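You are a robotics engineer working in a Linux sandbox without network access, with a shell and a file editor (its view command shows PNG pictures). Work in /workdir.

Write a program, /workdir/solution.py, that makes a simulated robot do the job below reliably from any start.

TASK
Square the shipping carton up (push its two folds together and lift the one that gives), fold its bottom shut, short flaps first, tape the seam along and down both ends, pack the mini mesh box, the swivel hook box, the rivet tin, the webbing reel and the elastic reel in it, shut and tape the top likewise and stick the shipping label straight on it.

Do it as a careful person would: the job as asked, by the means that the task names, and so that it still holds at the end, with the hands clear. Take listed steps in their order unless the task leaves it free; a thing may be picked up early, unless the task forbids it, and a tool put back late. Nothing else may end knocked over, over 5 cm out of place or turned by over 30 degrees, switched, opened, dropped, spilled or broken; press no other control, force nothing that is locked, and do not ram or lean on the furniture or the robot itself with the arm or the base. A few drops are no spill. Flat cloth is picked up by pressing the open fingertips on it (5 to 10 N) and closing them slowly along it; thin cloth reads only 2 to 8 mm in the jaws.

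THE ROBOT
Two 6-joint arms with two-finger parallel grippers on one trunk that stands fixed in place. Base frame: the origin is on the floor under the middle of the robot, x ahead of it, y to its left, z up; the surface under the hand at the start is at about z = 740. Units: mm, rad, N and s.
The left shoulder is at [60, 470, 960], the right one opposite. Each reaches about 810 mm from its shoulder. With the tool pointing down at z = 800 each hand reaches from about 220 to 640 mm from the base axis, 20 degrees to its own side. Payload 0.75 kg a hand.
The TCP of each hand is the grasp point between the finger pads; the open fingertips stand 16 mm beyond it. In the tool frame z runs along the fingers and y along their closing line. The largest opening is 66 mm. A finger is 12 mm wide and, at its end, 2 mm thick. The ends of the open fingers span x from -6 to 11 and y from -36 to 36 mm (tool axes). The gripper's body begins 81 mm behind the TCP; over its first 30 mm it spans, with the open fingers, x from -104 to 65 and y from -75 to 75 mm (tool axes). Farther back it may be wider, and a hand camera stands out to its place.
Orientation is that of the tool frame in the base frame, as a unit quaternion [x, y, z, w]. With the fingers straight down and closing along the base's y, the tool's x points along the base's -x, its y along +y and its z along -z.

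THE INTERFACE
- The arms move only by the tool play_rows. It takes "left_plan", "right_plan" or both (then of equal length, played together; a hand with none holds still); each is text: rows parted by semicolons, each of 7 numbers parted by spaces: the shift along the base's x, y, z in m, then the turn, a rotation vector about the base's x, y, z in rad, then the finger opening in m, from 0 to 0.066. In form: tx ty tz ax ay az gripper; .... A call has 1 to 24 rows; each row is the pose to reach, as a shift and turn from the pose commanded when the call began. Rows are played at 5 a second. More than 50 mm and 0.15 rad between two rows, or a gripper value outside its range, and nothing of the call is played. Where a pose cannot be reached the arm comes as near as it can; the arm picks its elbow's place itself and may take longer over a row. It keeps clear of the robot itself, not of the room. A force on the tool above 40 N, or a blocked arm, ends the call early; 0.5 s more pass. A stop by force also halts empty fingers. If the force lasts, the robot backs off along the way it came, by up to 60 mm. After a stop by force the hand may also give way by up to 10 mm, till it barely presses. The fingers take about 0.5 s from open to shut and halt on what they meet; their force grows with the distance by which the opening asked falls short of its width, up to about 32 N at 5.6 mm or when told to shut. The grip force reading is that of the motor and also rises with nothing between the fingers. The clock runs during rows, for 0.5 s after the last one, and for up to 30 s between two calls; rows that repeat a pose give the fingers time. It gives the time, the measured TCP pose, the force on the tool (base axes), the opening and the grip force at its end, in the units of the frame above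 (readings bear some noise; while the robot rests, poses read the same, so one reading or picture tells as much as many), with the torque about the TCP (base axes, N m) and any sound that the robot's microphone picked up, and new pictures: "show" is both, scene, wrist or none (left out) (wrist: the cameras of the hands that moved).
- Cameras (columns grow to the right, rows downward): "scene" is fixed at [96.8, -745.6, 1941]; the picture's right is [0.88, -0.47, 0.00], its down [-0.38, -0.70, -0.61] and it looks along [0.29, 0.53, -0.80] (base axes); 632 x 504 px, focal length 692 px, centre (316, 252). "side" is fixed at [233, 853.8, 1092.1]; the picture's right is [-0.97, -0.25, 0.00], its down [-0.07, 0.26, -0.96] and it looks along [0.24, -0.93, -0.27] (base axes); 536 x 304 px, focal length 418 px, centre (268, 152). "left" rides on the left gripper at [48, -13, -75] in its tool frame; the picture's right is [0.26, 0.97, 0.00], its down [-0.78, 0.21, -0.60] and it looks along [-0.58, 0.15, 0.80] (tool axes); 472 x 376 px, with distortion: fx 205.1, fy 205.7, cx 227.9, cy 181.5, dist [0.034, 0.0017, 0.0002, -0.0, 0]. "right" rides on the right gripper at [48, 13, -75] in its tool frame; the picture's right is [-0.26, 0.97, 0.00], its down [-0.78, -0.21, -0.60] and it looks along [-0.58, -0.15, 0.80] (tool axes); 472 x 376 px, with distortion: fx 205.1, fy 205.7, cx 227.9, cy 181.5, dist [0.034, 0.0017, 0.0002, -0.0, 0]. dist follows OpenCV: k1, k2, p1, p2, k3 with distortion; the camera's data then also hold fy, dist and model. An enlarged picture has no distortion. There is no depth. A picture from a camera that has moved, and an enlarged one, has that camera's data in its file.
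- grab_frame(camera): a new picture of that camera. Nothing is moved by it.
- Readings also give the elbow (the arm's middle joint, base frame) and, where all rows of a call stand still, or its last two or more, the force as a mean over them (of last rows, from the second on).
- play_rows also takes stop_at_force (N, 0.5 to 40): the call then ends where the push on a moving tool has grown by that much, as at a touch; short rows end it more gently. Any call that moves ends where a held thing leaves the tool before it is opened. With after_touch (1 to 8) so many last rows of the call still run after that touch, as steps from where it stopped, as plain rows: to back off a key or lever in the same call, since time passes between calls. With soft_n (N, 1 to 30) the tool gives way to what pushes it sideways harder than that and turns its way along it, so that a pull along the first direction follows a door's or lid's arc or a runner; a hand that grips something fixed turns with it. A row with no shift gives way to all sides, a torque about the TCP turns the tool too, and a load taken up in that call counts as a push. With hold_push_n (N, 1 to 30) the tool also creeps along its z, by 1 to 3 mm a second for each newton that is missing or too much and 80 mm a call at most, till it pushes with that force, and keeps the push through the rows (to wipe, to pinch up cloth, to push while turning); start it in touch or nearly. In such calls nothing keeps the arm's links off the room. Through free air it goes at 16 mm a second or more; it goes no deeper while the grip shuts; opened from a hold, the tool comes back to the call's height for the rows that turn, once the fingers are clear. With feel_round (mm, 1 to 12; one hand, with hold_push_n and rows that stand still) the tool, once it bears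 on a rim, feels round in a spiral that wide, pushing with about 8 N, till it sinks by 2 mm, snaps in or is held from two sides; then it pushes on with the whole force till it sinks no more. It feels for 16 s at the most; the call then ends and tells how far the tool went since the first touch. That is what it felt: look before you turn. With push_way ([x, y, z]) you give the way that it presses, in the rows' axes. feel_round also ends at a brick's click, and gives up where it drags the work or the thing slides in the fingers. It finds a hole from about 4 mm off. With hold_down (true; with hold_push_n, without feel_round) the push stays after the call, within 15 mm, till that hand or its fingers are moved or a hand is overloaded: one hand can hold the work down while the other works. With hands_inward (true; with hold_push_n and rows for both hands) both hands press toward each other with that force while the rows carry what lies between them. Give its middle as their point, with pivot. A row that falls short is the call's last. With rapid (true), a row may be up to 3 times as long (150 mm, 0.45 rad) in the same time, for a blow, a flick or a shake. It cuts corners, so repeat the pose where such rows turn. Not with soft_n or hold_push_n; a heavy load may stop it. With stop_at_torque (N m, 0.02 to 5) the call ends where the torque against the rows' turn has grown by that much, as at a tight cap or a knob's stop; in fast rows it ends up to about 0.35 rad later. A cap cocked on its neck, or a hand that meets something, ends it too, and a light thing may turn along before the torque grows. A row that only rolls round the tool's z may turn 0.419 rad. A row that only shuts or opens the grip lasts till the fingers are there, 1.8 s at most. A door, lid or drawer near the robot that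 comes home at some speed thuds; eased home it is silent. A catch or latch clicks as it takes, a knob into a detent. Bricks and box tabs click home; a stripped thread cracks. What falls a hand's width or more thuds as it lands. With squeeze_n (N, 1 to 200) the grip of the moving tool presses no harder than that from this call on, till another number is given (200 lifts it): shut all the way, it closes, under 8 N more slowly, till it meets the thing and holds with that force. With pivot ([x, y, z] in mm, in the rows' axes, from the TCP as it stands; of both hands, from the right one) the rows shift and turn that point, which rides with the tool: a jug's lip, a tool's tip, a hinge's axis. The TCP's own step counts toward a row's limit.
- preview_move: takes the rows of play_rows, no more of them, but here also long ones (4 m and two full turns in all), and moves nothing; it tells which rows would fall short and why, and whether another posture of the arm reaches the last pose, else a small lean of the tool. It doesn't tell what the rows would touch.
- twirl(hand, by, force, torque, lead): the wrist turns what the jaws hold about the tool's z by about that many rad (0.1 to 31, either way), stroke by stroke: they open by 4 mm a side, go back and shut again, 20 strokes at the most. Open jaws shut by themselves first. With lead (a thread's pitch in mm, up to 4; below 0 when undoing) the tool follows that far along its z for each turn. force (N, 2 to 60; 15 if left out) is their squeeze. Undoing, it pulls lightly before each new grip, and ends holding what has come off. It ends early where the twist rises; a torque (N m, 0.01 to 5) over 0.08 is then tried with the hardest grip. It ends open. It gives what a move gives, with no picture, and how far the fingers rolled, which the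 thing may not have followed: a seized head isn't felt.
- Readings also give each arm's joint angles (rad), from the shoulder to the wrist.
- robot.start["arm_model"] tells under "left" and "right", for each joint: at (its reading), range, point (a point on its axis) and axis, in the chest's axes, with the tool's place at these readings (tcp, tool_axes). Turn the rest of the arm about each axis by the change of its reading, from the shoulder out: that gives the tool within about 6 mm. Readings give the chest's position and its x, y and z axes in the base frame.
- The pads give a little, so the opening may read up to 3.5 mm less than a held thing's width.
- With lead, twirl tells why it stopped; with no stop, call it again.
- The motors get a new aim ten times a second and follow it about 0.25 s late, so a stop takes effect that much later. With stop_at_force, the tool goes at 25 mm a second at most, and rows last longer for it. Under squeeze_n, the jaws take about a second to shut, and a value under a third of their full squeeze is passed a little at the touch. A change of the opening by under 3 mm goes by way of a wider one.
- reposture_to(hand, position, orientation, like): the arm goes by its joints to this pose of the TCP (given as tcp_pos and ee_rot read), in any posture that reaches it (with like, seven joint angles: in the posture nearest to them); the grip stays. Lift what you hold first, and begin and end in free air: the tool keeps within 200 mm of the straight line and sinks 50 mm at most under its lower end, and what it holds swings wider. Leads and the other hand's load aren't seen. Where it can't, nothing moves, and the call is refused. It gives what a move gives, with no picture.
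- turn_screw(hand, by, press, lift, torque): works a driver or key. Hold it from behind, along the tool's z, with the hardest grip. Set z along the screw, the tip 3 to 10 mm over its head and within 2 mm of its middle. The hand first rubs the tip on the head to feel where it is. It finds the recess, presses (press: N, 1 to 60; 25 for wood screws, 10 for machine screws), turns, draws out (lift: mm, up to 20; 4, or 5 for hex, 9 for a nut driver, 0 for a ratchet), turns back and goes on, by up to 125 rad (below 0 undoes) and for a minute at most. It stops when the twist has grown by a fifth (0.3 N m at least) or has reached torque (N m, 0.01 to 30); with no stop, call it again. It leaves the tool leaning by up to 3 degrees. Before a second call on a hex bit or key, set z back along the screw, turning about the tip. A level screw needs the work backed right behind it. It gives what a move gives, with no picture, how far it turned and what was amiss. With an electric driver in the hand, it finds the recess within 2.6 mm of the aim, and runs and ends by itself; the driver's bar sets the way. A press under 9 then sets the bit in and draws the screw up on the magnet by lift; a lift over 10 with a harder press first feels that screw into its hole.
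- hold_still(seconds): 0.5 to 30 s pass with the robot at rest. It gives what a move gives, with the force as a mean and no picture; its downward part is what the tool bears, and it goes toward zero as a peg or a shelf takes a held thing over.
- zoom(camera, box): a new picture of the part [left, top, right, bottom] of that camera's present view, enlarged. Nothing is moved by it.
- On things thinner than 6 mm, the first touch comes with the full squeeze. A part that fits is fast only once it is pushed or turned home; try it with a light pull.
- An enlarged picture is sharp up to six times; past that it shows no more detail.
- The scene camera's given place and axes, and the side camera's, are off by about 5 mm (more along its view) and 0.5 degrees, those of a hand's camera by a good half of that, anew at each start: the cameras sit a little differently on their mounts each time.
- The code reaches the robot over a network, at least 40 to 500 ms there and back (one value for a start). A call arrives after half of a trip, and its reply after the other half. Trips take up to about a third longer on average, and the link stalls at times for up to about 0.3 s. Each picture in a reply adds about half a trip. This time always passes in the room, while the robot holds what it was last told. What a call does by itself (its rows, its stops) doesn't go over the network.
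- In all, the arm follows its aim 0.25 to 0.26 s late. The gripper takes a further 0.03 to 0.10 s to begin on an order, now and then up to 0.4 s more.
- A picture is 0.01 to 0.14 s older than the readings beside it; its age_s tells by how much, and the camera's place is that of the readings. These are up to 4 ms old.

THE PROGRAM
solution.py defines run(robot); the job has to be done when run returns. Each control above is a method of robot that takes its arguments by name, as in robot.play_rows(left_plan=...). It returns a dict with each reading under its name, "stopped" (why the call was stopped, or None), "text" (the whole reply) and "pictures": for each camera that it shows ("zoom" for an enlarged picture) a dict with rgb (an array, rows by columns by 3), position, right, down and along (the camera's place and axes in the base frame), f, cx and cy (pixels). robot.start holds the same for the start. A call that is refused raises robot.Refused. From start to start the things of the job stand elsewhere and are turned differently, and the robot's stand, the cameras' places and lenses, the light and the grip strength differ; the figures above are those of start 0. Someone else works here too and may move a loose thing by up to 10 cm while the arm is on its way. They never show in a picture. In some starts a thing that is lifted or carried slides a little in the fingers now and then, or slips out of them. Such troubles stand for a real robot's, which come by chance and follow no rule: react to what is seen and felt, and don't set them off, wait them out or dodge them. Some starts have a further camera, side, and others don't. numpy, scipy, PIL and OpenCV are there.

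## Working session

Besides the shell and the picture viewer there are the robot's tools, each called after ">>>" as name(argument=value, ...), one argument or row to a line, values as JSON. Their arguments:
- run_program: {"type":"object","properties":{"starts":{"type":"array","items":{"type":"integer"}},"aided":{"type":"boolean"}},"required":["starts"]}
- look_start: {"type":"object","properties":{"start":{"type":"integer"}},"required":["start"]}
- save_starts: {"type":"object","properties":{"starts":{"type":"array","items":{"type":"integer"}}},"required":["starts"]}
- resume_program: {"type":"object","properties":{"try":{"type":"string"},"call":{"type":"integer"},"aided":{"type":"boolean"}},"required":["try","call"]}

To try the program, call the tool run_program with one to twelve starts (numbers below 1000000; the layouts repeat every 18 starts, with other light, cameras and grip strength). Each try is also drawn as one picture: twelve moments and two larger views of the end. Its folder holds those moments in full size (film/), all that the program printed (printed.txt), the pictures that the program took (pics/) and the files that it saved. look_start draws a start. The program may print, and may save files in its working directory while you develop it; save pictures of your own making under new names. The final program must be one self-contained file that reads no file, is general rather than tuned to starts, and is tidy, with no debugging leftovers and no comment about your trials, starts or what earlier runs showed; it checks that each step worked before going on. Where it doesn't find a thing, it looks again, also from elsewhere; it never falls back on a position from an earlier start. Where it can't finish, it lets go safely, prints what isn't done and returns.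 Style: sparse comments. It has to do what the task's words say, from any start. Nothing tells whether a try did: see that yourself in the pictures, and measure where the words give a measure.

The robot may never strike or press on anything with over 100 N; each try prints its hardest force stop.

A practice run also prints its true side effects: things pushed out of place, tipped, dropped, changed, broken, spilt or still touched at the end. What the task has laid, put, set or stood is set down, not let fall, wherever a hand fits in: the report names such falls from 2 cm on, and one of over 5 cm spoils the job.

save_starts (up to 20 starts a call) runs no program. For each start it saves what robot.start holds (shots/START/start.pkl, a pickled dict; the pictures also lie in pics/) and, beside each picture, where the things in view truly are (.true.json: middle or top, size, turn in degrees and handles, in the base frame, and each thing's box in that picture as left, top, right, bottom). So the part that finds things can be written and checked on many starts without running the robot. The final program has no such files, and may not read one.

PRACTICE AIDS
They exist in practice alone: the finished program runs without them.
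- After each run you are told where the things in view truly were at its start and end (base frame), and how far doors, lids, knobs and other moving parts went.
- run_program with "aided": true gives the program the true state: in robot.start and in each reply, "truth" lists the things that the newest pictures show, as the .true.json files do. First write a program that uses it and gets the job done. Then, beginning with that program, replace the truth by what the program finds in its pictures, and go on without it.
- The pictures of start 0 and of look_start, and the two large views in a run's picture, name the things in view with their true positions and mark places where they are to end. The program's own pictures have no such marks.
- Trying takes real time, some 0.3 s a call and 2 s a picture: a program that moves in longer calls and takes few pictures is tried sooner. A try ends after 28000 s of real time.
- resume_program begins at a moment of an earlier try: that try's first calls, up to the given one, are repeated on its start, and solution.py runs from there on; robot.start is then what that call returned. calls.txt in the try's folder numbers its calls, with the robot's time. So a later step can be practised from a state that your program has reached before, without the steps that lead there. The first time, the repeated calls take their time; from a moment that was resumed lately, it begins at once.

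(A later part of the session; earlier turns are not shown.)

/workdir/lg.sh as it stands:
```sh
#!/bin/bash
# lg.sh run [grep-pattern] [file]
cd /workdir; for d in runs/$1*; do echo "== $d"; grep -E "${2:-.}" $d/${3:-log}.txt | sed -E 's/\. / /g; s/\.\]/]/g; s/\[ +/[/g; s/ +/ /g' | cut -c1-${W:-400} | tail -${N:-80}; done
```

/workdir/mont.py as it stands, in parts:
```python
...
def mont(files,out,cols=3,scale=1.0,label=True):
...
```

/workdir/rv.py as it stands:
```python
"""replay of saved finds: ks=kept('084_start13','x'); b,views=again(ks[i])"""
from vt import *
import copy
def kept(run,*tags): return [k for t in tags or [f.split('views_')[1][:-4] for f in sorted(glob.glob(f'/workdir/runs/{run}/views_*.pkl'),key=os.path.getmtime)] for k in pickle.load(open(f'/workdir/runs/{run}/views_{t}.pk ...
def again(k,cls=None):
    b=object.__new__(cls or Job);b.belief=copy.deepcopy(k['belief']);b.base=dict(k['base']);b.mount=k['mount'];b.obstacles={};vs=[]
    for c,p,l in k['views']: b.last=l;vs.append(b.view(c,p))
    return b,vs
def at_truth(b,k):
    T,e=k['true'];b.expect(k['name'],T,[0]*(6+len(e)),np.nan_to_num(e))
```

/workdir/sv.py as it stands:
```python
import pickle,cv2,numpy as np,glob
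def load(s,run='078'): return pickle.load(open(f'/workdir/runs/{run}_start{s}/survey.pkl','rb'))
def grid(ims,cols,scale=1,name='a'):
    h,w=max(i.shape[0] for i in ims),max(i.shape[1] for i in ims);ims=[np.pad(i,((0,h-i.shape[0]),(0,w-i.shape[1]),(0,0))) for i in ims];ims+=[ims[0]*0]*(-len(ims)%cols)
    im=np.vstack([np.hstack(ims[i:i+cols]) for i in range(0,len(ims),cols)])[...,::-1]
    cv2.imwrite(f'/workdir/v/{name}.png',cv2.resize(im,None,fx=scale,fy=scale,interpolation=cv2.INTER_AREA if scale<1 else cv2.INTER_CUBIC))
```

```bash
cd /workdir; cat > sh.py <<'E'
import re,glob,sys,collections,numpy as np
D=collections.defaultdict(list)
for f in sum([glob.glob(f'runs/{r}*/log.txt') for r in sys.argv[1:]],[]):
    for l in open(f):
        m=re.match(r'(!!|  ) (\S+) (find|locate) (.+?) ((?:left|right|scene|side)\S*) (FAIL )?([\d.]+) at\[.*?\] err\[(.*?)\] (\S+)',l)
        if m:
            e=np.array(m[8].split(),float);wrong=np.linalg.norm(e)>14 or abs(float(m[9]))>7
            D[m[4],'+' in m[5],'WRONG' if wrong else 'ok'].append(float(m[7]))
for k in sorted(D):
    v=np.sort(D[k]);print(k,len(v),v[:7],np.median(v),v[-4:])
E
python3 sh.py 092 093; for s in 19 31 29; do N=14 W=230 ./lg.sh 093_start$s "find carton|STOP|Fail"; done
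```

```text
('carton', False, 'WRONG') 11 [0.37 0.42 0.42 0.44 0.52 0.56 0.57] 0.56 [0.57 0.61 0.61 0.65]
('carton', False, 'ok') 34 [0.66 0.69 0.7  0.71 0.71 0.72 0.74] 0.78 [0.83 0.84 0.86 0.86]
('carton', True, 'WRONG') 13 [0.19 0.21 0.24 0.24 0.27 0.28 0.38] 0.38 [0.61 0.64 0.65 0.69]
('carton', True, 'ok') 168 [0.52 0.52 0.53 0.53 0.53 0.54 0.54] 0.88 [0.97 0.97 0.98 0.98]
('elastic reel', False, 'ok') 25 [0.83 0.85 0.89 0.89 0.89 0.89 0.89] 0.89 [0.89 0.89 0.89 0.89]
('flat carton', False, 'WRONG') 4 [0.86 0.91 0.94 0.96] 0.925 [0.86 0.91 0.94 0.96]
('flat carton', False, 'ok') 104 [0.41 0.44 0.79 0.83 0.84 0.85 0.85] 0.955 [0.97 0.97 0.97 0.97]
('flat carton', True, 'WRONG') 1 [0.97] 0.97 [0.97]
('flat carton', True, 'ok') 96 [0.82 0.84 0.85 0.88 0.88 0.88 0.89] 0.95 [0.97 0.97 0.97 0.97]
('gun', False, 'WRONG') 12 [0.5  0.76 0.78 0.79 0.89 0.89 0.95] 0.9199999999999999 [0.95 0.96 0.96 0.96]
('gun', False, 'ok') 128 [0.88 0.88 0.88 0.88 0.89 0.89 0.89] 0.95 [0.96 0.96 0.96 0.96]
('kit', False, 'ok') 108 [0.78 0.8  0.81 0.84 0.84 0.86 0.87] 0.95 [0.98 0.98 0.98 0.98]
('label', False, 'WRONG') 7 [0.93 0.93 0.93 0.93 0.93 0.93 0.93] 0.93 [0.93 0.93 0.93 0.93]
('label', False, 'ok') 51 [0.5  0.5  0.75 0.88 0.89 0.89 0.89] 0.93 [0.93 0.93 0.93 0.93]
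('mini mesh box', False, 'ok') 20 [0.91 0.91 0.91 0.91 0.91 0.91 0.91] 0.91 [0.92 0.92 0.92 0.93]
('rivet tin', False, 'ok') 20 [0.56 0.61 0.67 0.67 0.67 0.72 0.72] 0.83 [0.89 0.89 0.89 0.89]
('swivel hook box', False, 'ok') 20 [0.61 0.67 0.67 0.72 0.83 0.83 0.89] 0.89 [0.89 0.89 0.89 0.89]
('tray', False, 'ok') 22 [0.78 0.82 0.83 0.85 0.85 0.87 0.87] 0.915 [0.94 0.94 0.94 0.94]
('tube', False, 'ok') 18 [0.87 0.88 0.89 0.89 0.89 0.9  0.91] 0.92 [0.93 0.93 0.95 0.95]
('webbing reel', False, 'ok') 23 [0.87 0.89 0.89 0.89 0.89 0.89 0.89] 0.89 [0.89 0.89 0.89 0.89]
== runs/093_start19
STOP 100.6 stopped in row 19 (left hand): the held thing left the tool; the commanded pose is now the measured (array([375., 513., 767]), [-0.35, 0.39, 2.23, 0.59, 0.65, -0.62])
!! see_carton:1332 find carton left+right 0.60 at[370 9] err[-30.7 14.1 0 ] -0.9 v[1 0 -0 -1 1 -1] true[27 0 0 0 -0 0]
!! see_carton:1332 find carton left+right 0.61 at[396 -43] err[-24.8 23.4 0 ] 0.0 v[1 1 1 -0 2 0] true[28 0 0 0 -0 0]
!! see_carton:1332 find carton left+right FAIL 0.24 at[427 39] err[-56.2 -58.7 0 ] 46.0 v[1 84 1 84 2 0] true[2 -0 -0 83 -0 0]
!! seek:991 find carton right 0.56 at[427 39] err[47.2 -78 0 ] 65.1 v[-8 10 4 81 3 -1] true[2 -0 -0 83 -0 0]
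STOP 437.8 stopped in row 17 (left hand): the force on the tool passed its limit at 48 N (the readings are from (array([507., 100., 989]), [0.5, 0.4, 1.5, 0.94, 0.73, 1.05])
STOP 439.3 stopped in row 2 (left hand): the force on the tool passed its limit at 41 N (the readings are from (array([513., 104., 989]), [0.49, 0.4, 1.53, 1.01, 0.71, 0.96])
STOP 440.8 stopped in row 2 (left hand): the force on the tool passed its limit at 42 N (the readings are from (array([513., 106., 990]), [0.49, 0.4, 1.53, 1.01, 0.71, 0.96])
lib.py", line 1353, in fold_short / lib.py", line 1478, in centre_carton / lib.py", line 1462, in carry_carton / lib.py", line 478, in swing / lib.Failed: the left hand is held up on its way / 
== runs/093_start31
!! see_carton:1332 find carton left+right FAIL 0.38 at[372 9] err[-10.5 -29.1 0 ] -15.0 v[0 0 0 0 0 0] true[28 0 0 0 0 0]
!! seek:991 find carton right 0.65 at[372 9] err[55.6 -15.5 0 ] -0.8 v[0 -2 2 -2 6 3] true[28 0 0 0 0 0]
!! see_carton:1332 find carton left+right 0.65 at[357 -16] err[-26 21.4 0 ] -0.7 v[-0 -1 2 -3 7 2] true[27 0 0 0 0 0]
!! see_carton:1332 find carton left+right 0.69 at[394 -42] err[-25.6 24 0 ] -1.1 v[-3 1 2 -2 8 1] true[27 0 0 0 0 0]
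STOP 525.0 stopped in row 21 (right hand): the force on the tool passed its limit at 40 N (the readings are fro (array([313., 66., 890]), [1.17, 0.53, 1.43, -0.4, 1.26, 2.17]) (array([470., -45., 942]), [0.73, 0.57, 1.21, 0.28, 0.
!! see_carton:1332 find carton left+right FAIL 0.27 at[469 -105] err[-100.1 87.5 0 ] 42.9 v[-3 84 2 84 8 1] true[5 -0 -0 48 -2 0]
!! seek:991 find carton right 0.52 at[469 -105] err[10.7 -20.7 0 ] 6.2 v[24 85 -1 64 3 -3] true[5 -0 -0 48 -2 0]
lib.py", line 1353, in fold_short / lib.py", line 1478, in centre_carton / lib.py", line 1462, in carry_carton / lib.py", line 473, in swing / lib.Failed: the left hand cannot reach [621 -121 928] / 
== runs/093_start29
STOP 333.5 stopped in row 21 (right hand): the force on the tool passed its limit at 43 N (the readings are fro (array([307., 58., 897]), [1.18, 0.56, 1.34, -0.38, 1.35, 2.28]) (array([463., -29., 950]), [0.75, 0.61, 1.1, 0.28, 1.
!! see_carton:1332 find carton left+right FAIL 0.19 at[518 -76] err[-148.8 58.2 0 ] 32.2 v[-0 84 0 84 11 -0] true[4 -0 2 31 -1 0]
!! seek:991 find carton right FAIL 0.37 at[518 -76] err[-148.8 58.2 0 ] 32.2 v[-0 84 0 84 11 -0] true[4 -0 2 31 -1 0]
!! seek:991 find carton right 0.61 at[518 -76] err[-226 -13.6 0 ] 66.0 v[2 81 2 6 5 2] true[4 -0 2 31 -1 0]
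!! see_carton:1332 find carton left+right FAIL 0.24 at[550 -84] err[-188.3 63.9 0 ] 40.0 v[0 81 2 6 5 2] true[3 -0 1 31 -1 0]
!! seek:991 find carton right FAIL 0.42 at[550 -84] err[-188.3 63.9 0 ] 40.0 v[0 81 2 6 5 2] true[3 -0 1 31 -1 0]
!! seek:991 find carton right 0.57 at[550 -84] err[-259.2 -2 0 ] 70.9 v[0 81 3 7 4 2] true[3 -0 1 31 -1 0]
!! see_carton:1332 find carton left+right FAIL 0.28 at[550 -84] err[-188.3 63.9 0 ] 40.0 v[0 81 3 7 4 2] true[3 -0 1 31 -1 0]
!! seek:991 find carton right FAIL 0.44 at[550 -84] err[-188.3 63.9 0 ] 40.0 v[0 81 3 7 4 2] true[3 -0 1 31 -1 0]
!! seek:991 find carton right 0.57 at[550 -84] err[-259.2 -1 0 ] 70.4 v[-0 81 4 7 5 1] true[3 -0 1 31 -1 0]
!! see_carton:1332 find carton left+right FAIL 0.21 at[550 -84] err[-188.3 63.9 0 ] 40.0 v[0 81 4 7 5 1] true[3 -0 1 31 -1 0]
!! seek:991 find carton right FAIL 0.42 at[550 -84] err[-188.3 63.9 0 ] 40.0 v[0 81 4 7 5 1] true[3 -0 1 31 -1 0]
!! seek:991 find carton right 0.61 at[550 -84] err[-259.2 -3 0 ] 71.3 v[1 81 3 7 4 2] true[3 -0 1 31 -1 0]
lib.py", line 1342, in fold_short / lib.py", line 1366, in crack_short / lib.py", line 475, in swing / lib.py", line 463, in route / lib.Failed: the left hand finds no free way / 
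```

```bash
cd /workdir; grep -h "find carton" runs/09[23]*/log.txt -H | grep -E " 0\.[456][0-9] at" | grep -v -E "093_start(19|31|29)" | sed -E 's/runs\///; s/\/log.txt//; s/\. / /g; s/\.\]/]/g; s/\[ +/[/g; s/ +/ /g; s/find carton //' | cut -c1-170; for s in 21 35; do N=30 W=200 ./lg.sh 093_start$s "tape|span|shut_long|see_carton|MARK (6|7|12|13)|Fail|STOP"; done
```

```text
092_start10: see_carton:1292 left+right 0.57 at[366 -9] err[-3.1 3 0 ] 0.5 v[3 86 86 85 92 -0] true[2 90 90 90 90 0]
092_start10: see_carton:1292 left+right 0.52 at[351 -2] err[-3.6 3.6 0 ] 0.3 v[-0 84 87 85 88 90] true[-1 90 90 90 90 90]
092_start2: see_carton:1292 left+right 0.55 at[361 -6] err[-0.1 -0.7 0 ] -0.2 v[3 86 85 84 89 -2] true[2 90 90 90 90 0]
092_start2: see_carton:1292 left+right 0.53 at[365 -7] err[-1.2 -0.6 0 ] -0.0 v[-0 82 86 84 87 84] true[-1 90 90 90 90 90]
092_start2: see_carton:1292 right 0.66 at[365 -7] err[-0.1 -4 0 ] 0.6 v[3 83 80 84 96 84] true[-1 90 90 90 90 90]
092_start2: see_carton:1292 left+right 0.55 at[364 -6] err[1.6 -2.7 0 ] -0.0 v[2 82 82 83 91 83] true[-1 90 90 90 90 90]
092_start2: see_carton:1292 left+right 0.53 at[364 -6] err[-1.1 -0.4 0 ] 0.2 v[0 85 86 84 89 90] true[-1 90 90 90 90 90]
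092_start4: see_carton:1292 left+right 0.57 at[363 -6] err[-1.2 0.6 0 ] 0.7 v[2 90 86 84 91 -0] true[2 90 90 90 90 0]
092_start4: see_carton:1292 left+right 0.53 at[356 -7] err[-1.9 1 0 ] 0.2 v[-0 82 88 83 91 87] true[-1 90 90 90 90 90]
092_start5: see_carton:1292 left+right 0.60 at[359 -9] err[-0.4 0.2 0 ] 0.2 v[2 85 88 84 91 0] true[2 90 90 90 90 0]
092_start5: see_carton:1292 left+right 0.60 at[359 -7] err[-0.4 0.1 0 ] 0.3 v[2 85 84 84 89 -0] true[2 90 90 90 90 0]
092_start5: see_carton:1292 left+right 0.62 at[358 -5] err[-0.8 0.1 0 ] 0.3 v[2 83 83 83 89 -1] true[2 90 90 90 90 0]
092_start5: see_carton:1292 left+right 0.56 at[345 4] err[-0.7 0.3 0 ] 0.1 v[0 83 87 83 90 94] true[-1 90 90 90 90 90]
092_start6: see_carton:1292 left+right 0.59 at[369 -10] err[-1.4 0.8 0 ] -0.8 v[2 89 87 82 91 -0] true[2 90 90 90 90 0]
092_start6: see_carton:1292 left+right 0.57 at[356 -0] err[-3 2.9 0 ] 0.0 v[0 84 86 82 88 91] true[-1 90 90 90 90 90]
092_start9: see_carton:1292 left+right 0.58 at[365 -7] err[0.2 -0.1 0 ] 0.4 v[3 89 87 85 92 -1] true[2 90 90 90 90 0]
092_start9: see_carton:1292 left+right 0.54 at[345 -6] err[-0.4 1.4 0 ] -0.3 v[-1 82 87 84 87 87] true[-1 90 90 90 90 90]
093_start21: see_carton:1332 left+right 0.55 at[359 -10] err[3.1 1.5 0 ] -0.6 v[3 88 86 84 91 -0] true[2 90 90 90 90 0]
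093_start25: see_carton:1332 left+right 0.58 at[360 -10] err[-1.4 -1 0 ] -0.4 v[3 85 86 85 92 -1] true[2 90 90 90 90 0]
093_start25: see_carton:1332 left+right 0.55 at[350 -3] err[-1 -1.4 0 ] -0.6 v[-0 82 87 83 90 88] true[-1 90 90 90 90 90]
093_start26: see_carton:1332 left+right 0.57 at[367 -11] err[-3 4.5 0 ] -0.3 v[2 86 87 85 91 -4] true[2 90 90 90 90 0]
093_start26: see_carton:1332 left+right 0.56 at[352 -3] err[-2.9 4.9 0 ] 0.6 v[-0 82 87 83 91 82] true[-1 90 90 90 90 90]
093_start30:!! see_carton:1332 left+right 0.61 at[363 -10] err[-5.4 -4.6 0 ] -0.9 v[2 86 87 84 92 0] true[2 90 90 90 90 0]
093_start30: see_carton:1332 left+right 0.54 at[355 -5] err[-6.2 -2.8 0 ] -0.0 v[-0 83 86 83 87 87] true[-1 90 90 90 90 90]
093_start33: see_carton:1332 left+right 0.57 at[370 -2] err[-4.8 -2.8 0 ] -0.3 v[2 85 86 84 87 -1] true[2 90 90 90 90 0]
093_start33: see_carton:1332 left+right 0.52 at[350 7] err[-5.9 -2.1 0 ] -0.1 v[-1 84 88 84 87 97] true[-1 90 90 90 90 90]
093_start34: see_carton:1332 left+right 0.60 at[363 -6] err[2.8 -0.9 0 ] -0.1 v[2 83 86 84 88 -0] true[2 90 90 90 90 0]
093_start35: see_carton:1332 left+right 0.56 at[369 -10] err[1.9 0.3 0 ] 0.3 v[2 86 85 83 88 -1] true[2 90 90 90 90 0]
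093_start35: see_carton:1332 left+right 0.55 at[364 -17] err[1.5 0.1 0 ] 0.8 v[-0 83 86 83 87 79] true[-1 90 90 90 90 90]
093_start35:!! see_carton:1332 right 0.69 at[364 -17] err[0.9 -1 0 ] 0.7 v[2 86 74 83 90 79] true[-1 90 90 90 90 90]
093_start5: see_carton:1332 left+right 0.56 at[358 -14] err[1.3 0.1 0 ] 0.3 v[2 86 86 83 91 0] true[2 90 90 90 90 0]
093_start5: see_carton:1332 left+right 0.56 at[356 -12] err[2.4 0.8 0 ] -0.4 v[-0 83 87 82 90 90] true[-1 90 90 90 90 90]
== runs/093_start21
 see_carton:1332 find carton left+right 0.96 at[356 -18] err[1.4 3.5 0 ] 0.3 v[-4 -0 0 -1 -1 -0] true[-4 0 0 -0 0 0]
 see_carton:1332 find carton left+right 0.93 at[357 -8] err[1.3 1.7 0 ] -0.3 v[2 87 0 86 -4 0] true[2 89 -1 86 -1 0]
 see_carton:1332 find carton left+right 0.90 at[357 -12] err[3.6 1.8 0 ] -0.1 v[1 88 23 87 17 -1] true[1 89 23 86 18 0]
 see_carton:1332 find carton left+right 0.91 at[357 -12] err[3.6 1.4 0 ] -0.1 v[1 88 23 87 17 -0] true[1 89 23 86 18 0]
MARK 6 t 395.5 real 386 cpu 19 BBF=18 C[305 -82 876] y-36 t90 W=89 FBF=23 LBF=89 RBF=86 
 see_carton:1332 find carton right 0.82 at[360 -14] err[1.3 1.5 0 ] 0.2 v[3 89 90 85 93 1] true[2 90 90 90 90 0]
 span True 0.49
 see_carton:1332 find carton left+right 0.55 at[359 -10] err[3.1 1.5 0 ] -0.6 v[3 88 86 84 91 -0] true[2 90 90 90 90 0]
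 tape near 000 far 999 top 999999987643 009999876543 222234455664 000000022223 [False, True, True]
!! see_carton:1332 find carton right 0.75 at[359 -10] err[1.4 2.2 0 ] -0.5 v[2 90 78 84 90 -0] true[2 90 90 90 90 0]
lib.py", line 1535, in seal / lib.py", line 1445, in shut_long / lib.Failed: the long flaps do not shut / 
== runs/093_start35
 see_carton:1332 find carton left+right 0.96 at[358 -14] err[0.9 0.6 0 ] 0.4 v[-0 -0 -1 -1 -1 1] true[0 0 0 0 0 0]
 see_carton:1332 find carton left+right 0.95 at[363 -6] err[0.7 -1 0 ] -0.2 v[2 87 0 85 -4 1] true[2 89 -1 85 -1 0]
 see_carton:1332 find carton left+right 0.92 at[368 -12] err[1.8 0.3 0 ] 0.2 v[1 87 22 85 16 -1] true[0 88 23 85 17 0]
 see_carton:1332 find carton left+right 0.94 at[368 -12] err[1.3 -0.3 0 ] 0.2 v[1 87 24 85 16 -0] true[0 88 23 85 17 0]
MARK 6 t 401.7 real 401 cpu 20 BBF=17 C[320 -85 876] y-33 t90 W=90 FBF=23 LBF=88 RBF=85 
 see_carton:1332 find carton right 0.76 at[369 -11] err[1.7 -1.2 0 ] 0.3 v[2 89 90 85 90 1] true[2 90 90 90 90 0]
 span True 0.46
 see_carton:1332 find carton left+right 0.56 at[369 -10] err[1.9 0.3 0 ] 0.3 v[2 86 85 83 88 -1] true[2 90 90 90 90 0]
 tape near 999 far 999 top 999998753222 009998642212 344566677777 000000000222 [True, True, True]
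MARK 7 t 604.1 real 681 cpu 26 C[320 -82 876] y-32 t90 W=88 
 see_carton:1332 find carton left+right 0.84 at[348 -10] err[0.6 0.9 0 ] -0.1 v[-2 -1 1 -1 -0 90] true[-2 0 1 -0 1 90]
 see_carton:1332 find carton left+right 0.84 at[346 -9] err[1.3 -0.1 0 ] 0.3 v[-2 -1 -42 -1 -45 90] true[-2 0 -42 -0 -43 90]
 see_carton:1332 find carton left+right 0.86 at[359 -20] err[1.7 0.1 0 ] 0.1 v[-2 0 -42 -1 -45 84] true[-2 0 -42 -0 -43 90]
 see_carton:1332 find carton left+right 0.90 at[362 -17] err[0.7 0.2 0 ] 0.2 v[-2 85 -42 86 -45 81] true[-2 84 -42 85 -43 90]
 see_carton:1332 find carton left+right 0.91 at[363 -18] err[0.8 -1 0 ] -0.4 v[-1 84 32 87 16 80] true[-1 84 31 86 18 90]
 see_carton:1332 find carton left+right 0.88 at[363 -18] err[1.1 -1.1 0 ] -0.6 v[-1 83 31 86 16 79] true[-1 84 31 86 18 90]
MARK 12 t 1060.3 real 1100 cpu 39 BTF=18 C[315 -91 792] y146 t90 W=89 FTF=31 LTF=86 RTF=84 
 see_carton:1332 find carton right 0.75 at[364 -18] err[1.8 -1.1 0 ] 0.9 v[2 86 90 85 89 79] true[-1 90 90 90 90 90]
 span True 0.47
 see_carton:1332 find carton left+right 0.55 at[364 -17] err[1.5 0.1 0 ] 0.8 v[-0 83 86 83 87 79] true[-1 90 90 90 90 90]
 tape near 999 far 009 top 999998642222 099997642122 334455666665 000000007766 [True, True, False]
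!! see_carton:1332 find carton right 0.69 at[364 -17] err[0.9 -1 0 ] 0.7 v[2 86 74 83 90 79] true[-1 90 90 90 90 90]
lib.py", line 1535, in seal / lib.py", line 1445, in shut_long / lib.Failed: the long flaps do not shut / 
```

```bash
cd /workdir; cat src/g_tape.py
```

```text
    # ------------------------------------------------------------ taping

    def seal(self):
        for _ in range(3):
            K = self.shut_long()
            self.fetch_gun(K)
            self.stroke()
            self.move(left=[up(self.tcp('left'), 20), shift(beside(K, 75), 70 * K[:3, 1])], fl=0)
            self.return_gun(K)
            near, top, far = self.see_tape()
            if near.all() and far.all() and top.mean() > .9:
                return
        if min(near.mean(), top.mean(), far.mean()) < .3:
            raise Failed('the tape does not hold')
        print('The tape has gaps.')

    def tones(self, view, P):
        """The picture's brightness, red and yellow at these points of the carton's frame; NaN where they are hidden."""
        uv = view.project(self.eye(view), apply(self.place('carton'), P))
        return np.where(view.look_up(view.masked(1)[None], uv)[:, None], sample(view.tones, uv), np.nan)

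    def contrast(self, view, P):
        """How much the seam's lane differs at these points from the card on both sides."""
        lane, *sides = (np.median([self.tones(view, P + v * Y) for v in across], axis=0)
                        for across in ((-13, -8, 8, 13), (-44, -39, -34), (34, 39, 44)))
        return np.nan_to_num(np.fmin(*(norm((lane - side) * [.2, 1, 1], axis=1) for side in sides)))

    def see_tape(self):
        """Where the tape shows down the near end, along the top and down the far end."""
        K = self.see_carton()[0]
        views = [self.view(h) for h in SIDE]
        views += [self.look(h, apply(K, [u, 0, -15]), *how) for h, u, how in (('left', -122, (-40, 45, 250)), ('right', 122, (110, 25, 230)))]
        top = np.max([self.contrast(view, np.array([[u, 0, 6] for u in range(-110, 111, 20)])) for view in views], axis=0)
        near, far = (self.contrast(view, np.array([[u, 0, z] for z in (-10, -29, -48)])) for view, u in zip(views[2:], (-123, 123)))
        return near > .1, top > .08, far > .1

    def fetch_gun(self, K):
        """Brings the gun to the far end, seated in the hand so that the whole stroke is within reach."""
        for spare in (0, 0, 4, 8, 16, 30):
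            if self.keeping_gun(self.take_gun, K):
                if (self.gun_seen or spare) and self.near_reach(48) < 592 + spare and grip_angle(self.gun) > 26 - spare:
                    return
                self.keeping_gun(self.lay_gun, K)
        raise Failed('the tape gun does not sit in the hand')

    def return_gun(self, K):
        middle = pose([-140, 50, 0])
        for _ in range(3):
            if 'right' in self.holding or self.keeping_gun(self.take_gun, K):
                self.keeping_gun(self.lay_gun, K)
            if close(self.place('gun') @ middle, self.home['gun'] @ middle, 32, .35):
                return
        raise Failed('the tape gun is not back in its place')

    def keeping_gun(self, act, K):
        """Whether act ends without the gun slipping out; if it does, it is found again."""
        try:
            act(K)
            return True
        except Slipped:
            self.move(right=up(self.goal['right'], 50), gr=66, squeeze_n=200)
            self.seek('gun', 'right', span=200, turn=180)
            return False

    def take_gun(self, K):
        """Takes the lying gun by its handle, lets it swivel in a light grip, and stands it up on its roller."""
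        def path(G, side):
            return ([shift(up(G @ handle(0), 120), 90 * G[:3, 0])] + [tipped(G, a, 0) @ handle(.9 * a) for a in range(0, 41, 10)]
                    + [T @ handle(36) for T in airway(G, K, side)])

        def paths(G):
            self.gun_way = max(itertools.product(slewed(G), (1, -1)), key=lambda way: min(comfort('right', path(*way)), .04))
            return dict(right=path(*self.gun_way))

        for _ in range(3):
            before = self.place('gun')
            way = self.approach('gun', paths)['right']
            if 'gun' not in self.home or not close(before, self.place('gun'), 25, .2):
                self.home['gun'] = self.place('gun')
            self.move(right=up(way[1], 45), gr=60)
            self.settle(right=up(way[1], 45))
            self.move(right=way[1], step=15)
            self.settle(right=way[1])
            self.move(gr=0, hold=6, squeeze_n=7, press=SIDE)
            if 14 < self.width('right') < 30:
                break
            self.move(gr=60, hold=3, squeeze_n=200)
            self.move(right=up(way[1], 100))
        else:
            raise Failed('the tape gun cannot be gripped')
        del self.obstacles['gun']
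        self.watch('right', 'tape gun')
        self.gun = handle(37, -203)
        self.carry('right', 2.5, (0, 0, 10))
        self.move(right=way[2:6], step=15, turn=.08)
        self.move(gr=0, hold=3, squeeze_n=200)
        self.move(right=way[6], step=15, turn=.08)
        self.move(right=way[7], step=15, turn=.08)
        self.hold_gun(self.gun)
        self.move(right=way[8], step=20, turn=.1)
        self.move(right=way[9:], step=20, turn=.1)
        self.gun_seen = any(self.roll(stop, step=20, hold=1) and self.see_gun() for stop in ((210, 5, 0), (190, 15, 0), (240, 20, 5)))

    def hold_gun(self, H):
        self.gun = H
        self.carry('right', 3.7, apply(inv(H), [-115, 48, 0]), inv(H)[:3, 3])

    def see_gun(self):
        """Takes the gun's seat in the hand anew, as the left camera shows it beside the seam."""
        view = self.view('left')
        self.expect('held gun', self.tcp('right') @ inv(self.gun) @ HANDLE, [0] * 6)
        if not self.find('held gun', [view], 0, spread=[8, 2, 4, 3, 5, 2], least=.6):
            return False
        self.attempt(['carton', 'held gun'], [view], .4)
        self.hold_gun(HANDLE @ inv(self.place('held gun')) @ self.tcp('right'))
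        return True

    def roll(self, *stops, push=0, step=8, **options):
        """Takes the roller through these stops (along the seam, height, slant), bearing down with push (N)."""
        K = self.place('carton')
        return self.go('right', [gun_at(K, *stop) @ self.gun for stop in stops], force=-push * Z, step=step, turn=.06, **options)

    def roller(self):
        return apply(inv(self.place('carton')) @ self.tcp('right'), inv(self.gun)[:3, 3])

    def near_reach(self, slant):
        return stretch('right', gun_at(self.place('carton'), -140, -8, slant) @ self.gun)

    def draw(self, u, slant):
        """Rolls on along the top, whose height tells where the roller is."""
        T = self.tcp('right')
        self.hold_gun(inv(up(T @ inv(self.gun), 15.5 - self.roller()[2])) @ T)
        self.roll((u, 15.5, slant), push=8, step=6)

    def rub(self, end, *stops, pry):
        """Takes the roller along an end wall through these stops (height, slant), with the hand turned on by pry (degrees)."""
        K, grip = self.place('carton'), pose(self.gun[:3, 3])
        H = grip @ pose(R=Rz(-end * rad(pry))) @ inv(grip) @ self.gun
        self.go('right', [gun_at(K, 136 * end, *stop) @ H for stop in stops], force=-5 * end * K[:3, 0], step=4, turn=.03, hold=2)

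    def bear(self, end, stop):
        """Presses the roller on an end wall till the gun pries the jaws; gives the hand's turn that it takes."""
        loose = self.width('right')
        for pry in range(4, 15, 2):
            self.rub(end, stop, pry=pry)
            if self.width('right') > loose + 1.3 or abs(self.roller()[0]) < 122:
                break
        return pry

    def tape_spans(self):
        """Whether tape stands between the far edge of the carton and the raised roller."""
        return np.mean(self.tones(self.view('left'), lattice([124, -10, 12], [125, 10, 20], 5))[:, 1] > .35) > .4

    def stroke(self):
        """Rolls the tape up the far end, along the seam and down the near end, and cuts it there."""
        for _ in range(4):
            self.roll((170, -40, -8), step=20)
            self.roll((150, -52, -8), (143, -52, -8))
            self.rub(1, (-2, -8), pry=self.bear(1, (-52, -8)))
            self.roll((141, 25, -8))
            self.roll((139, 46, -8), hold=1)
            if self.tape_spans():
                break
            self.roll((175, 35, -8), step=20)
        else:
            raise Failed('the tape does not take on the end wall')
        self.roll((106, 34, 0), (106, 24, 0), hold=1)
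        self.see_gun()
        self.roll((106, 24, 0))
        self.roll((106, 16, 0), push=8, hold=1)
        self.draw(80, 0)
        self.draw(50, 0)
        self.see_gun()
        K = self.place('carton')
        self.move(left=up(self.tcp('left'), 25), fl=0, step=15)
        self.move(left=[shift(up(self.tcp('left'), 10), 55 * K[:3, 1]), beside(K, 35)])
        self.move(left=beside(K, 8), step=10)
        self.move(fl=-10 * Z, hold=6, hold_push_n=8, push_way=[0, 0, -1], hold_down=True)
        for stop in ((0, 5), (-55, 15), (-90, 25), (-120, 35)):
            self.draw(*stop)
        slant = 51 if self.near_reach(51) < 580 else 48
        for z in (-10, -18):
            self.roll((-147, 12, 42))
            self.roll((-144, z, slant))
            pry = self.bear(-1, (z, slant))
            if self.roller()[0] < -122:
                break
        self.rub(-1, (-52, slant), pry=pry)
        self.rub(-1, (-50, 38), (-46, 26), (-36, 26), pry=3)
        self.roll((-160, -36, 26), (-175, -10, 18), (-165, 45, 8), step=15)

    def lay_gun(self, K):
        (taken, side), H, u = self.gun_way, self.gun, self.roller()[0]
        angle = grip_angle(H)

        def path(G):
            way = [gun_at(K, *stop, 8) for stop in ((max(u, -140), 55), (max(u, 60), 55), (230, 40))]
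            return way + [up(T, 15) for T in airway(G, K, side)[-2::-1]] + [tipped(G, angle, 0, 12)]

        G = max(slewed(self.home['gun']) + [taken],
                key=lambda G: min(trace('right', self.q('right'), [drawn_in('right', T @ H) for T in path(G)])[1], .03))
        way = path(G)
        self.move(right=[T @ H for T in way], step=30)
        self.settle(right=way[-1] @ H)
        self.expect('gun', G, LOOSE)
        self.carry('right', 2.5, (0, 0, 10))
        self.move(right=tipped(G, angle, 0, -2) @ H, step=6, press=SIDE)
        self.move(gr=0, hold=3, squeeze_n=7, press=SIDE)
        self.move(right=[tipped(G, a, 0) @ pose(H[:3, 3], handle(a)[:3, :3]) for a in np.linspace(angle, 0, 5)], step=12, turn=.08,
                  press=SIDE)
        self.carry('right')
        self.move(gr=60, hold=3, squeeze_n=200)
        self.move(right=up(self.goal['right'], 90))
        self.mind('gun')
        self.seek('gun', 'right')
```

```bash
cd /workdir; cat vt.py mont.py; N=26 W=200 ./lg.sh 093_start21 "roll|held gun|span"; N=22 W=200 ./lg.sh 093_start35 "roll|held gun|span"
```

```text
"""offline vision helpers"""
from dev import *
from sv import *
class Fake:
    def __init__(s,start): s.start=start
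S0=pickle.load(open('/workdir/shots/13/start.pkl','rb'))
M0={h:inv(pose(S0[h+'_tcp_pos'],Rotation.from_quat(S0[h+'_ee_rot']).as_matrix()))@camera_pose(S0['pictures'][h]) for h in SIDE}
def start_of(D):
    if 'left_joint angles' not in D[0]['last']:
        last={h+'_grip_width':66 for h in SIDE}
        for k,o in enumerate(D):
            if k in(4,9): last['left_joint angles']=D[3 if k==4 else 0]['last']['left_joint angles']
            for h in SIDE:
                if h in o['pics']: last[h+'_joint angles']=np.insert(ik(h,camera_pose(o['pics'][h])@inv(M0[h])),2,0)
            o['last']=dict(last)
    return dict(D[0]['last'],pictures=D[0]['pics'])
def at(b,o,*cams):
    b.last=o['last'];return [b.view(c,o['pics'][c]) for c in (cams or o['pics'])]
def draw(b,v,names,k=2,crop=None):
    im=cv2.resize(v.rgb,None,fx=k,fy=k,interpolation=cv2.INTER_CUBIC);m=cv2.resize(v.free,None,fx=k,fy=k)==0;im[m]=im[m]*.6+[80,0,80];C=b.eye(v)
    for n in names:
        s=b.shape(n)
        for a in v.project(C,s.edges[v.visible(C,s)]): cv2.line(im,*[tuple(((x+.5)*k*8-4).astype(int).tolist()) for x in a],(0,255,0),1,cv2.LINE_AA,3)
    return im[:crop]
def ortho(b,v,T,x0,x1,y0,y1,z,k=3,g=20):
    Xs,Ys=np.meshgrid(np.arange(x0,x1,1/k),np.arange(y1,y0,-1/k));uv=v.project(b.eye(v),apply(T,np.dstack([Xs,Ys,0*Xs+z])))
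    im=cv2.remap(v.rgb,uv.astype(np.float32),None,cv2.INTER_CUBIC)
    for x in range(-600,600,g):
        for y in range(-600,600,g): cv2.circle(im,(int((x-x0)*k),int((y1-y)*k)),3 if x%100==0 and y%100==0 else 1,(0,255,0),-1)
    return im
def truth(o,n):
    T=o['truth']
    if n=='gun': g=T['blue tape gun'];return pose([*g['centre'][:2],769],Rz(rad(g['yaw'])))@pose([141.5,-50.5,0])
    if n=='label': t=T[n];return pose(t['centre'],Rz(rad(t['yaw']+90)))
    if n=='carton': t=T[n];return flat(*t['centre'][:2],rad(t['yaw']))
    t=T[n];return flat(*t['centre'][:2],rad(t['yaw']),744)
def calibrated(s):
    D=load(s);b=Eyes(Fake(start_of(D)));ok=[b.sight_fingers(h,D[0]['pics'][h]) for h in SIDE]
    v,=at(b,D[0],'left');b.expect('kit',flat(530,350,0),[0]*6);T=b.place('kit',b.search('kit',[v],230,180))
    b.expect('tray',T,[30,30,0,0,0,10])
    for n,p in KIT.items(): b.expect(n,T@pose([*p,4]),[30,30,0,0,0,10*('box' in n)])
    for k in (0,1,2,3): ok.append(b.locate_kit(at(b,D[k],'left')[0],45 if k else 5,8))
    v,=at(b,D[0],'right')
    for n,T,span,turn in (('gun',flat(550,-420,0,769),200,60),('label',flat(660,-370,0,815),160,60)):
        b.expect(n,T,[0]*6);b.expect(n,b.place(n,b.search(n,[v],span,turn)),[30,30,0,0,0,10]);ok.append(b.attempt([n],[v]))
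    for k,n in ((4,'gun'),(5,'gun'),(6,'label'),(7,'gun')): ok.append(b.locate(n,at(b,D[k]),40,8))
    return D,b,ok
import sys,cv2,numpy as np
def mont(files,out,cols=3,scale=1.0,label=True):
    ims=[]
    for f in files:
        im=cv2.imread(f) if isinstance(f,str) else f
        if im is None: continue
        if scale!=1: im=cv2.resize(im,None,fx=scale,fy=scale,interpolation=cv2.INTER_CUBIC if scale>1 else cv2.INTER_AREA)
        if label and isinstance(f,str):
            t='/'.join(f.split('/')[-3:]).replace('pics/','').replace('.png','')
            cv2.putText(im,t,(3,13),0,0.45,(0,0,0),3);cv2.putText(im,t,(3,13),0,0.45,(0,255,255),1)
        ims.append(im)
    H=max(i.shape[0] for i in ims);W=max(i.shape[1] for i in ims)
    cols=min(cols,len(ims));rows=(len(ims)+cols-1)//cols
    o=np.zeros((H*rows,W*cols,3),np.uint8)
    for k,i in enumerate(ims): o[k//cols*H:k//cols*H+i.shape[0],k%cols*W:k%cols*W+i.shape[1]]=i
    cv2.imwrite(out,o)
if __name__=='__main__':
    mont(sys.argv[4:],sys.argv[1],int(sys.argv[2]),float(sys.argv[3]))
== runs/093_start21
 roll (143, -52, -8) true [135 1 -55] slant -9 H [-200 34 -0] a36 g21.7
 roll (136, -52, -8, 4) true [136 2 -56] slant -6 H [-201 35 0] a35 g23.5
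 roll (136, -2, -8, 4) true [134 5 -10] slant -7 H [-201 35 1] a36 g23.6
 roll (141, 25, -8) true [141 -1 21] slant -8 H [-202 34 -0] a35 g21.7
 roll (139, 46, -8) true [144 -1 39] slant -7 H [-203 34 0] a35 g21.7
 span True 0.49
 roll (106, 24, 0) true [108 -1 20] slant 0 H [-202 34 0] a36 g21.7
 see_gun:1642 find held gun left 0.87 roller[108 -1 20] err[-3 2 -4] rot[0 -0 -1] H[-206 33 3] a35
 roll (106, 24, 0) true [114 -2 25] slant 2 H [-202 34 0] a35 g21.7
 roll (106, 16, 0) true [113 -4 16] slant 2 H [-202 34 0] a36 g21.7
 roll (80, 15.5, 0) true [90 -4 16] slant 2 H [-203 34 1] a36 g21.7
 roll (50, 15.5, 0) true [62 -4 17] slant 2 H [-202 35 1] a36 g21.7
 see_gun:1642 find held gun left 0.93 roller[62 -4 17] err[3 1 6] rot[-0 -0 0] H[-197 32 2] a35
 roll (0, 15.5, 5) true [1 -8 17] slant 5 H [-203 34 0] a35 g21.7
 roll (-55, 15.5, 15) true [-52 -4 16] slant 15 H [-202 34 1] a35 g21.7
 roll (-90, 15.5, 25) true [-85 -3 17] slant 26 H [-202 34 0] a35 g21.7
 roll (-120, 15.5, 35) true [-118 1 16] slant 36 H [-201 32 1] a36 g21.7
 roll (-147, 12, 42) true [-152 0 17] slant 42 H [-201 32 1] a36 g21.7
 roll (-144, -10, 51) true [-147 1 -10] slant 50 H [-201 32 1] a36 g21.7
 roll (-136, -10, 51, 4) true [-137 -3 -17] slant 47 H [-202 29 2] a35 g23.4
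 roll (-147, 12, 42) true [-173 -0 -1] slant 34 H [-201 31 1] a35 g23.7
 roll (-144, -18, 51) true [-168 -3 -33] slant 41 H [-201 31 1] a35 g23.7
 roll (-136, -18, 51, 4) true [-137 -3 -26] slant 47 H [-201 30 1] a35 g23.8
 roll (-136, -52, 51, 4) true [-136 -4 -56] slant 47 H [-202 31 1] a34 g23.8
 roll (-136, -36, 26, 3) true [-143 -2 -35] slant 21 H [-203 32 1] a34 g23.8
 roll (-165, 45, 8) true [-182 3 47] slant 3 H [-204 33 1] a35 g22.7
== runs/093_start35
 roll (139, 46, -8) true [146 11 42] slant -7 H [-204 33 -4] a40 g21.8
 span True 0.47
 roll (106, 24, 0) true [114 3 20] slant 1 H [-205 34 -4] a39 g21.8
 see_gun:1642 find held gun left 0.86 roller[114 3 20] err[-2 0 -4] rot[-1 -1 -1] H[-210 34 -1] a39
 roll (106, 24, 0) true [109 3 31] slant 0 H [-207 34 -4] a40 g21.8
 roll (106, 16, 0) true [107 -4 15] slant -0 H [-206 34 -5] a38 g21.8
 roll (80, 15.5, 0) true [85 -8 15] slant 0 H [-206 35 -5] a39 g21.8
 roll (50, 15.5, 0) true [56 -8 15] slant 0 H [-205 34 -5] a39 g21.8
 see_gun:1642 find held gun left 0.94 roller[56 -8 15] err[3 2 -1] rot[-0 -0 1] H[-206 34 -1] a38
 roll (0, 15.5, 5) true [7 -5 15] slant 6 H [-206 34 -4] a39 g21.8
 roll (-55, 15.5, 15) true [-40 -6 15] slant 18 H [-206 34 -4] a38 g21.8
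 roll (-90, 15.5, 25) true [-72 -4 15] slant 29 H [-205 34 -4] a39 g22.2
 roll (-120, 15.5, 35) true [-100 -4 16] slant 41 H [-204 34 -4] a39 g22.2
 roll (-147, 12, 42) true [-146 -2 9] slant 42 H [-205 34 -4] a40 g21.8
 roll (-144, -10, 51) true [-141 2 -13] slant 51 H [-204 33 -4] a40 g21.8
 roll (-136, -10, 51, 4) true [-136 -4 -25] slant 46 H [-205 31 -3] a37 g24.6
 roll (-147, 12, 42) true [-178 -5 -11] slant 32 H [-206 33 -5] a37 g24.6
 roll (-144, -18, 51) true [-168 -4 -40] slant 41 H [-205 32 -4] a37 g24.6
 roll (-136, -18, 51, 4) true [-136 -4 -32] slant 46 H [-205 32 -4] a37 g24.9
 roll (-136, -52, 51, 4) true [-136 -6 -66] slant 45 H [-206 32 -4] a36 g24.9
 roll (-136, -36, 26, 3) true [-149 -7 -43] slant 19 H [-207 32 -5] a36 g24.9
 roll (-165, 45, 8) true [-179 10 40] slant 4 H [-208 34 -5] a43 g22.7
```

```bash
cd /workdir; N=30 W=200 ./lg.sh 093_start35 "roll|held gun|span" | head -10;  N=300 W=200 ./lg.sh 093_start "tape near|roll \(-136, -1|roll \(136, " | cut -c1-100; cat > t7.py <<'E'
from rv import *
from mont import mont
ims=[]
for r,t in (('093_start21','x'),('093_start35','x')):
    k=[k for k in kept(r,t) if k['name']=='tape'][-1]
    ims+=[p['rgb'][...,::-1] for c,p,l in k['views']][1:]
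mont(ims,'v/a.png',3,1)
E
python3 t7.py
```

```text
== runs/093_start35
 roll (-165, 45, 8) true [-177 18 40] slant 4 H [-211 35 -8] a51 g21.9
 roll (210, 5, 0) true [211 -1 7] slant -1 H [-201 35 -4] a38 g21.6
 see_gun:1642 find held gun left 0.95 roller[211 -1 7] err[4 3 -0] rot[1 -0 1] H[-201 34 0] a38
 roll (170, -40, -8) true [169 8 -40] slant -9 H [-203 34 -3] a39 g21.6
 roll (143, -52, -8) true [141 0 -58] slant -9 H [-202 34 -3] a38 g21.6
 roll (136, -52, -8, 4) true [137 -1 -57] slant -6 H [-204 36 -3] a38 g23.6
 roll (136, -2, -8, 4) true [137 -1 -9] slant -5 H [-203 36 -3] a38 g23.7
 roll (141, 25, -8) true [140 2 19] slant -8 H [-205 35 -5] a39 g21.8
 roll (139, 46, -8) true [146 11 42] slant -7 H [-204 33 -4] a40 g21.8
== runs/093_start19
== runs/093_start21
 roll (136, -52, -8, 4) true [136 2 -56] slant -6 H [-201 35 0] a35 g23.5
 roll (136, -2, -8, 4) true [134 5 -10] slant -7 H [-201 35 1] a36 g23.6
 roll (-136, -10, 51, 4) true [-137 -3 -17] slant 47 H [-202 29 2] a35 g23.4
 roll (-136, -18, 51, 4) true [-137 -3 -26] slant 47 H [-201 30 1] a35 g23.8
 tape near 000 far 999 top 999999987643 009999876543 222234455664 000000022223 [False, True, True]
== runs/093_start25
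 roll (136, -52, -8, 4) true [136 3 -55] slant -7 H [-200 33 -2] a38 g22.7
 roll (136, -2, -8, 4) true [136 4 -8] slant -7 H [-199 33 -2] a38 g22.8
 roll (-136, -10, 51, 4) true [-135 -0 -16] slant 49 H [-201 30 -1] a37 g22.7
 roll (-136, -18, 51, 4) true [-135 -1 -28] slant 48 H [-202 31 -1] a37 g23.4
 tape near 999 far 999 top 999999875422 009999876432 223455555663 000000033223 [True, True, True]
 roll (136, -52, -8, 4) true [134 0 -53] slant -7 H [-203 33 -1] a37 g22.9
 roll (136, -2, -8, 4) true [135 -1 -6] slant -6 H [-204 33 -1] a37 g23.1
 roll (-136, -10, 51, 4) true [-135 3 -13] slant 51 H [-203 30 0] a37 g22.8
 roll (-136, -18, 51, 4) true [-136 7 -24] slant 49 H [-205 31 -0] a38 g22.8
 tape near 766 far 999 top 999999865333 099998866433 222344455563 000000443333 [True, True, True]
== runs/093_start26
 roll (136, -52, -8, 4) true [135 -0 -51] slant -9 H [-198 26 -3] a38 g22.1
 roll (136, -2, -8, 4) true [136 -0 -3] slant -8 H [-198 26 -4] a38 g22.6
 roll (-136, -10, 48, 4) true [-134 -3 -15] slant 46 H [-206 24 0] a37 g22.6
 roll (-136, -10, 48, 6) true [-136 -1 -19] slant 44 H [-206 25 -0] a37 g23.4
 roll (-136, -18, 48, 4) true [-134 -0 -27] slant 44 H [-207 25 -0] a37 g23.2
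 tape near 999 far 789 top 999999999999 099999876544 654332334443 000000234444 [True, True, True]
 roll (136, -52, -8, 4) true [136 6 -43] slant -7 H [-200 28 -5] a43 g22.4
 roll (136, -2, -8, 4) true [89 5 20] slant -15 H [-201 27 -6] a42 g21.9
 roll (-136, -10, 48, 4) true [-135 0 -14] slant 47 H [-211 25 -5] a43 g22.8
 roll (-136, -10, 48, 6) true [-136 0 -14] slant 47 H [-212 24 -3] a43 g23.3
 tape near 999 far 899 top 999999999999 099998765433 554334555556 000000555544 [True, True, True]
== runs/093_start29
== runs/093_start30
 roll (136, -52, -8, 4) true [136 9 -51] slant -7 H [-202 33 5] a40 g22.9
 roll (136, -2, -8, 4) true [136 5 4] slant -7 H [-200 32 4] a38 g22.9
 roll (-136, -10, 51, 4) true [-135 -2 -15] slant 50 H [-206 31 3] a38 g22.4
 roll (-136, -18, 51, 4) true [-136 -3 -26] slant 49 H [-206 31 2] a38 g22.6
 tape near 999 far 889 top 999998764323 009998764332 332345666662 000000002223 [True, True, True]
 roll (136, -52, -8, 4) true [135 4 -52] slant -6 H [-202 32 4] a38 g22.6
 roll (136, -2, -8, 4) true [136 6 -4] slant -6 H [-203 32 5] a39 g23.2
 roll (-136, -10, 51, 4) true [-136 1 -10] slant 51 H [-206 30 1] a38 g22.5
 roll (-136, -18, 51, 4) true [-137 -1 -25] slant 49 H [-207 30 1] a39 g22.7
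 tape near 999 far 999 top 999998654323 099998753223 322344555562 000000033333 [True, True, True]
== runs/093_start31
== runs/093_start32
== runs/093_start33
 roll (136, -52, -8, 4) true [135 -7 -46] slant -8 H [-207 31 1] a39 g22.3
 roll (136, -2, -8, 4) true [131 5 9] slant -8 H [-207 31 1] a40 g22.4
 roll (-136, -10, 51, 4) true [-136 -4 -12] slant 50 H [-209 31 0] a40 g22.3
 roll (-136, -18, 51, 4) true [-136 -6 -20] slant 49 H [-210 31 0] a40 g22.9
 tape near 999 far 999 top 999999863212 009999864210 445677888882 000000006666 [True, True, True]
 roll (136, -52, -8, 4) true [137 -0 -56] slant -7 H [-202 31 3] a37 g22.6
 roll (136, -52, -8, 6) true [135 1 -53] slant -7 H [-202 31 4] a36 g23.4
 roll (136, -2, -8, 6) true [136 -2 -7] slant -7 H [-201 31 4] a36 g23.4
 roll (-136, -10, 51, 4) true [-135 -3 -12] slant 51 H [-204 31 1] a37 g22.2
 roll (-136, -18, 51, 4) true [-135 -3 -21] slant 50 H [-205 31 2] a36 g22.4
 tape near 998 far 999 top 999998753111 099999754211 334566777785 000000077666 [True, True, True]
== runs/093_start34
 roll (136, -52, -8, 4) true [138 5 -54] slant -7 H [-200 36 -5] a39 g22.3
 roll (136, -2, -8, 4) true [135 4 -2] slant -8 H [-199 36 -5] a38 g22.3
 roll (-136, -10, 51, 4) true [-136 -1 -14] slant 49 H [-199 30 -2] a37 g22.8
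 roll (-136, -10, 51, 6) true [-134 1 -14] slant 48 H [-199 30 -2] a37 g23.3
 roll (-136, -18, 51, 4) true [-134 -1 -27] slant 48 H [-199 30 -2] a37 g23.4
 tape near 999 far 999 top 999999999987 009999875431 223456777775 000000065556 [True, True, True]
== runs/093_start35
 roll (136, -52, -8, 4) true [136 -0 -56] slant -6 H [-206 35 -5] a44 g23.6
 roll (136, -2, -8, 4) true [137 1 -5] slant -5 H [-206 36 -5] a44 g23.6
 roll (-136, -10, 48, 4) true [-135 -2 -17] slant 45 H [-208 32 -6] a44 g23.9
 roll (-136, -18, 48, 4) true [-138 -5 -32] slant 43 H [-208 32 -6] a43 g24.7
 tape near 999 far 999 top 999998753222 009998642212 344566677777 000000000222 [True, True, True]
 roll (136, -52, -8, 4) true [137 -1 -57] slant -6 H [-204 36 -3] a38 g23.6
 roll (136, -2, -8, 4) true [137 -1 -9] slant -5 H [-203 36 -3] a38 g23.7
 roll (-136, -10, 51, 4) true [-136 -4 -25] slant 46 H [-205 31 -3] a37 g24.6
 roll (-136, -18, 51, 4) true [-136 -4 -32] slant 46 H [-205 32 -4] a37 g24.9
 tape near 999 far 009 top 999998642222 099997642122 334455666665 000000007766 [True, True, False]
== runs/093_start5
 roll (136, -52, -8, 4) true [135 0 -54] slant -7 H [-200 33 -7] a45 g22.9
 roll (136, -2, -8, 4) true [135 7 -5] slant -6 H [-200 32 -7] a46 g23.1
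 roll (-136, -10, 48, 4) true [-137 -5 -16] slant 43 H [-203 26 -5] a43 g23.8
 roll (-136, -18, 48, 4) true [-138 -8 -27] slant 43 H [-203 26 -6] a44 g23.2
 tape near 999 far 999 top 999999987543 099998865322 123566777885 000000077666 [True, True, True]
 roll (136, -52, -8, 4) true [137 2 -38] slant -8 H [-200 33 -6] a39 g22.7
 roll (136, -2, -8, 4) true [91 3 21] slant -15 H [-201 33 -7] a39 g21.9
 roll (-136, -10, 51, 4) true [-136 -1 -19] slant 46 H [-200 27 -5] a39 g23.7
 roll (-136, -18, 51, 4) true [-136 -1 -29] slant 46 H [-200 27 -6] a38 g23.6
 tape near 999 far 999 top 999999987532 099998764321 124556667772 000000077666 [True, True, True]
```

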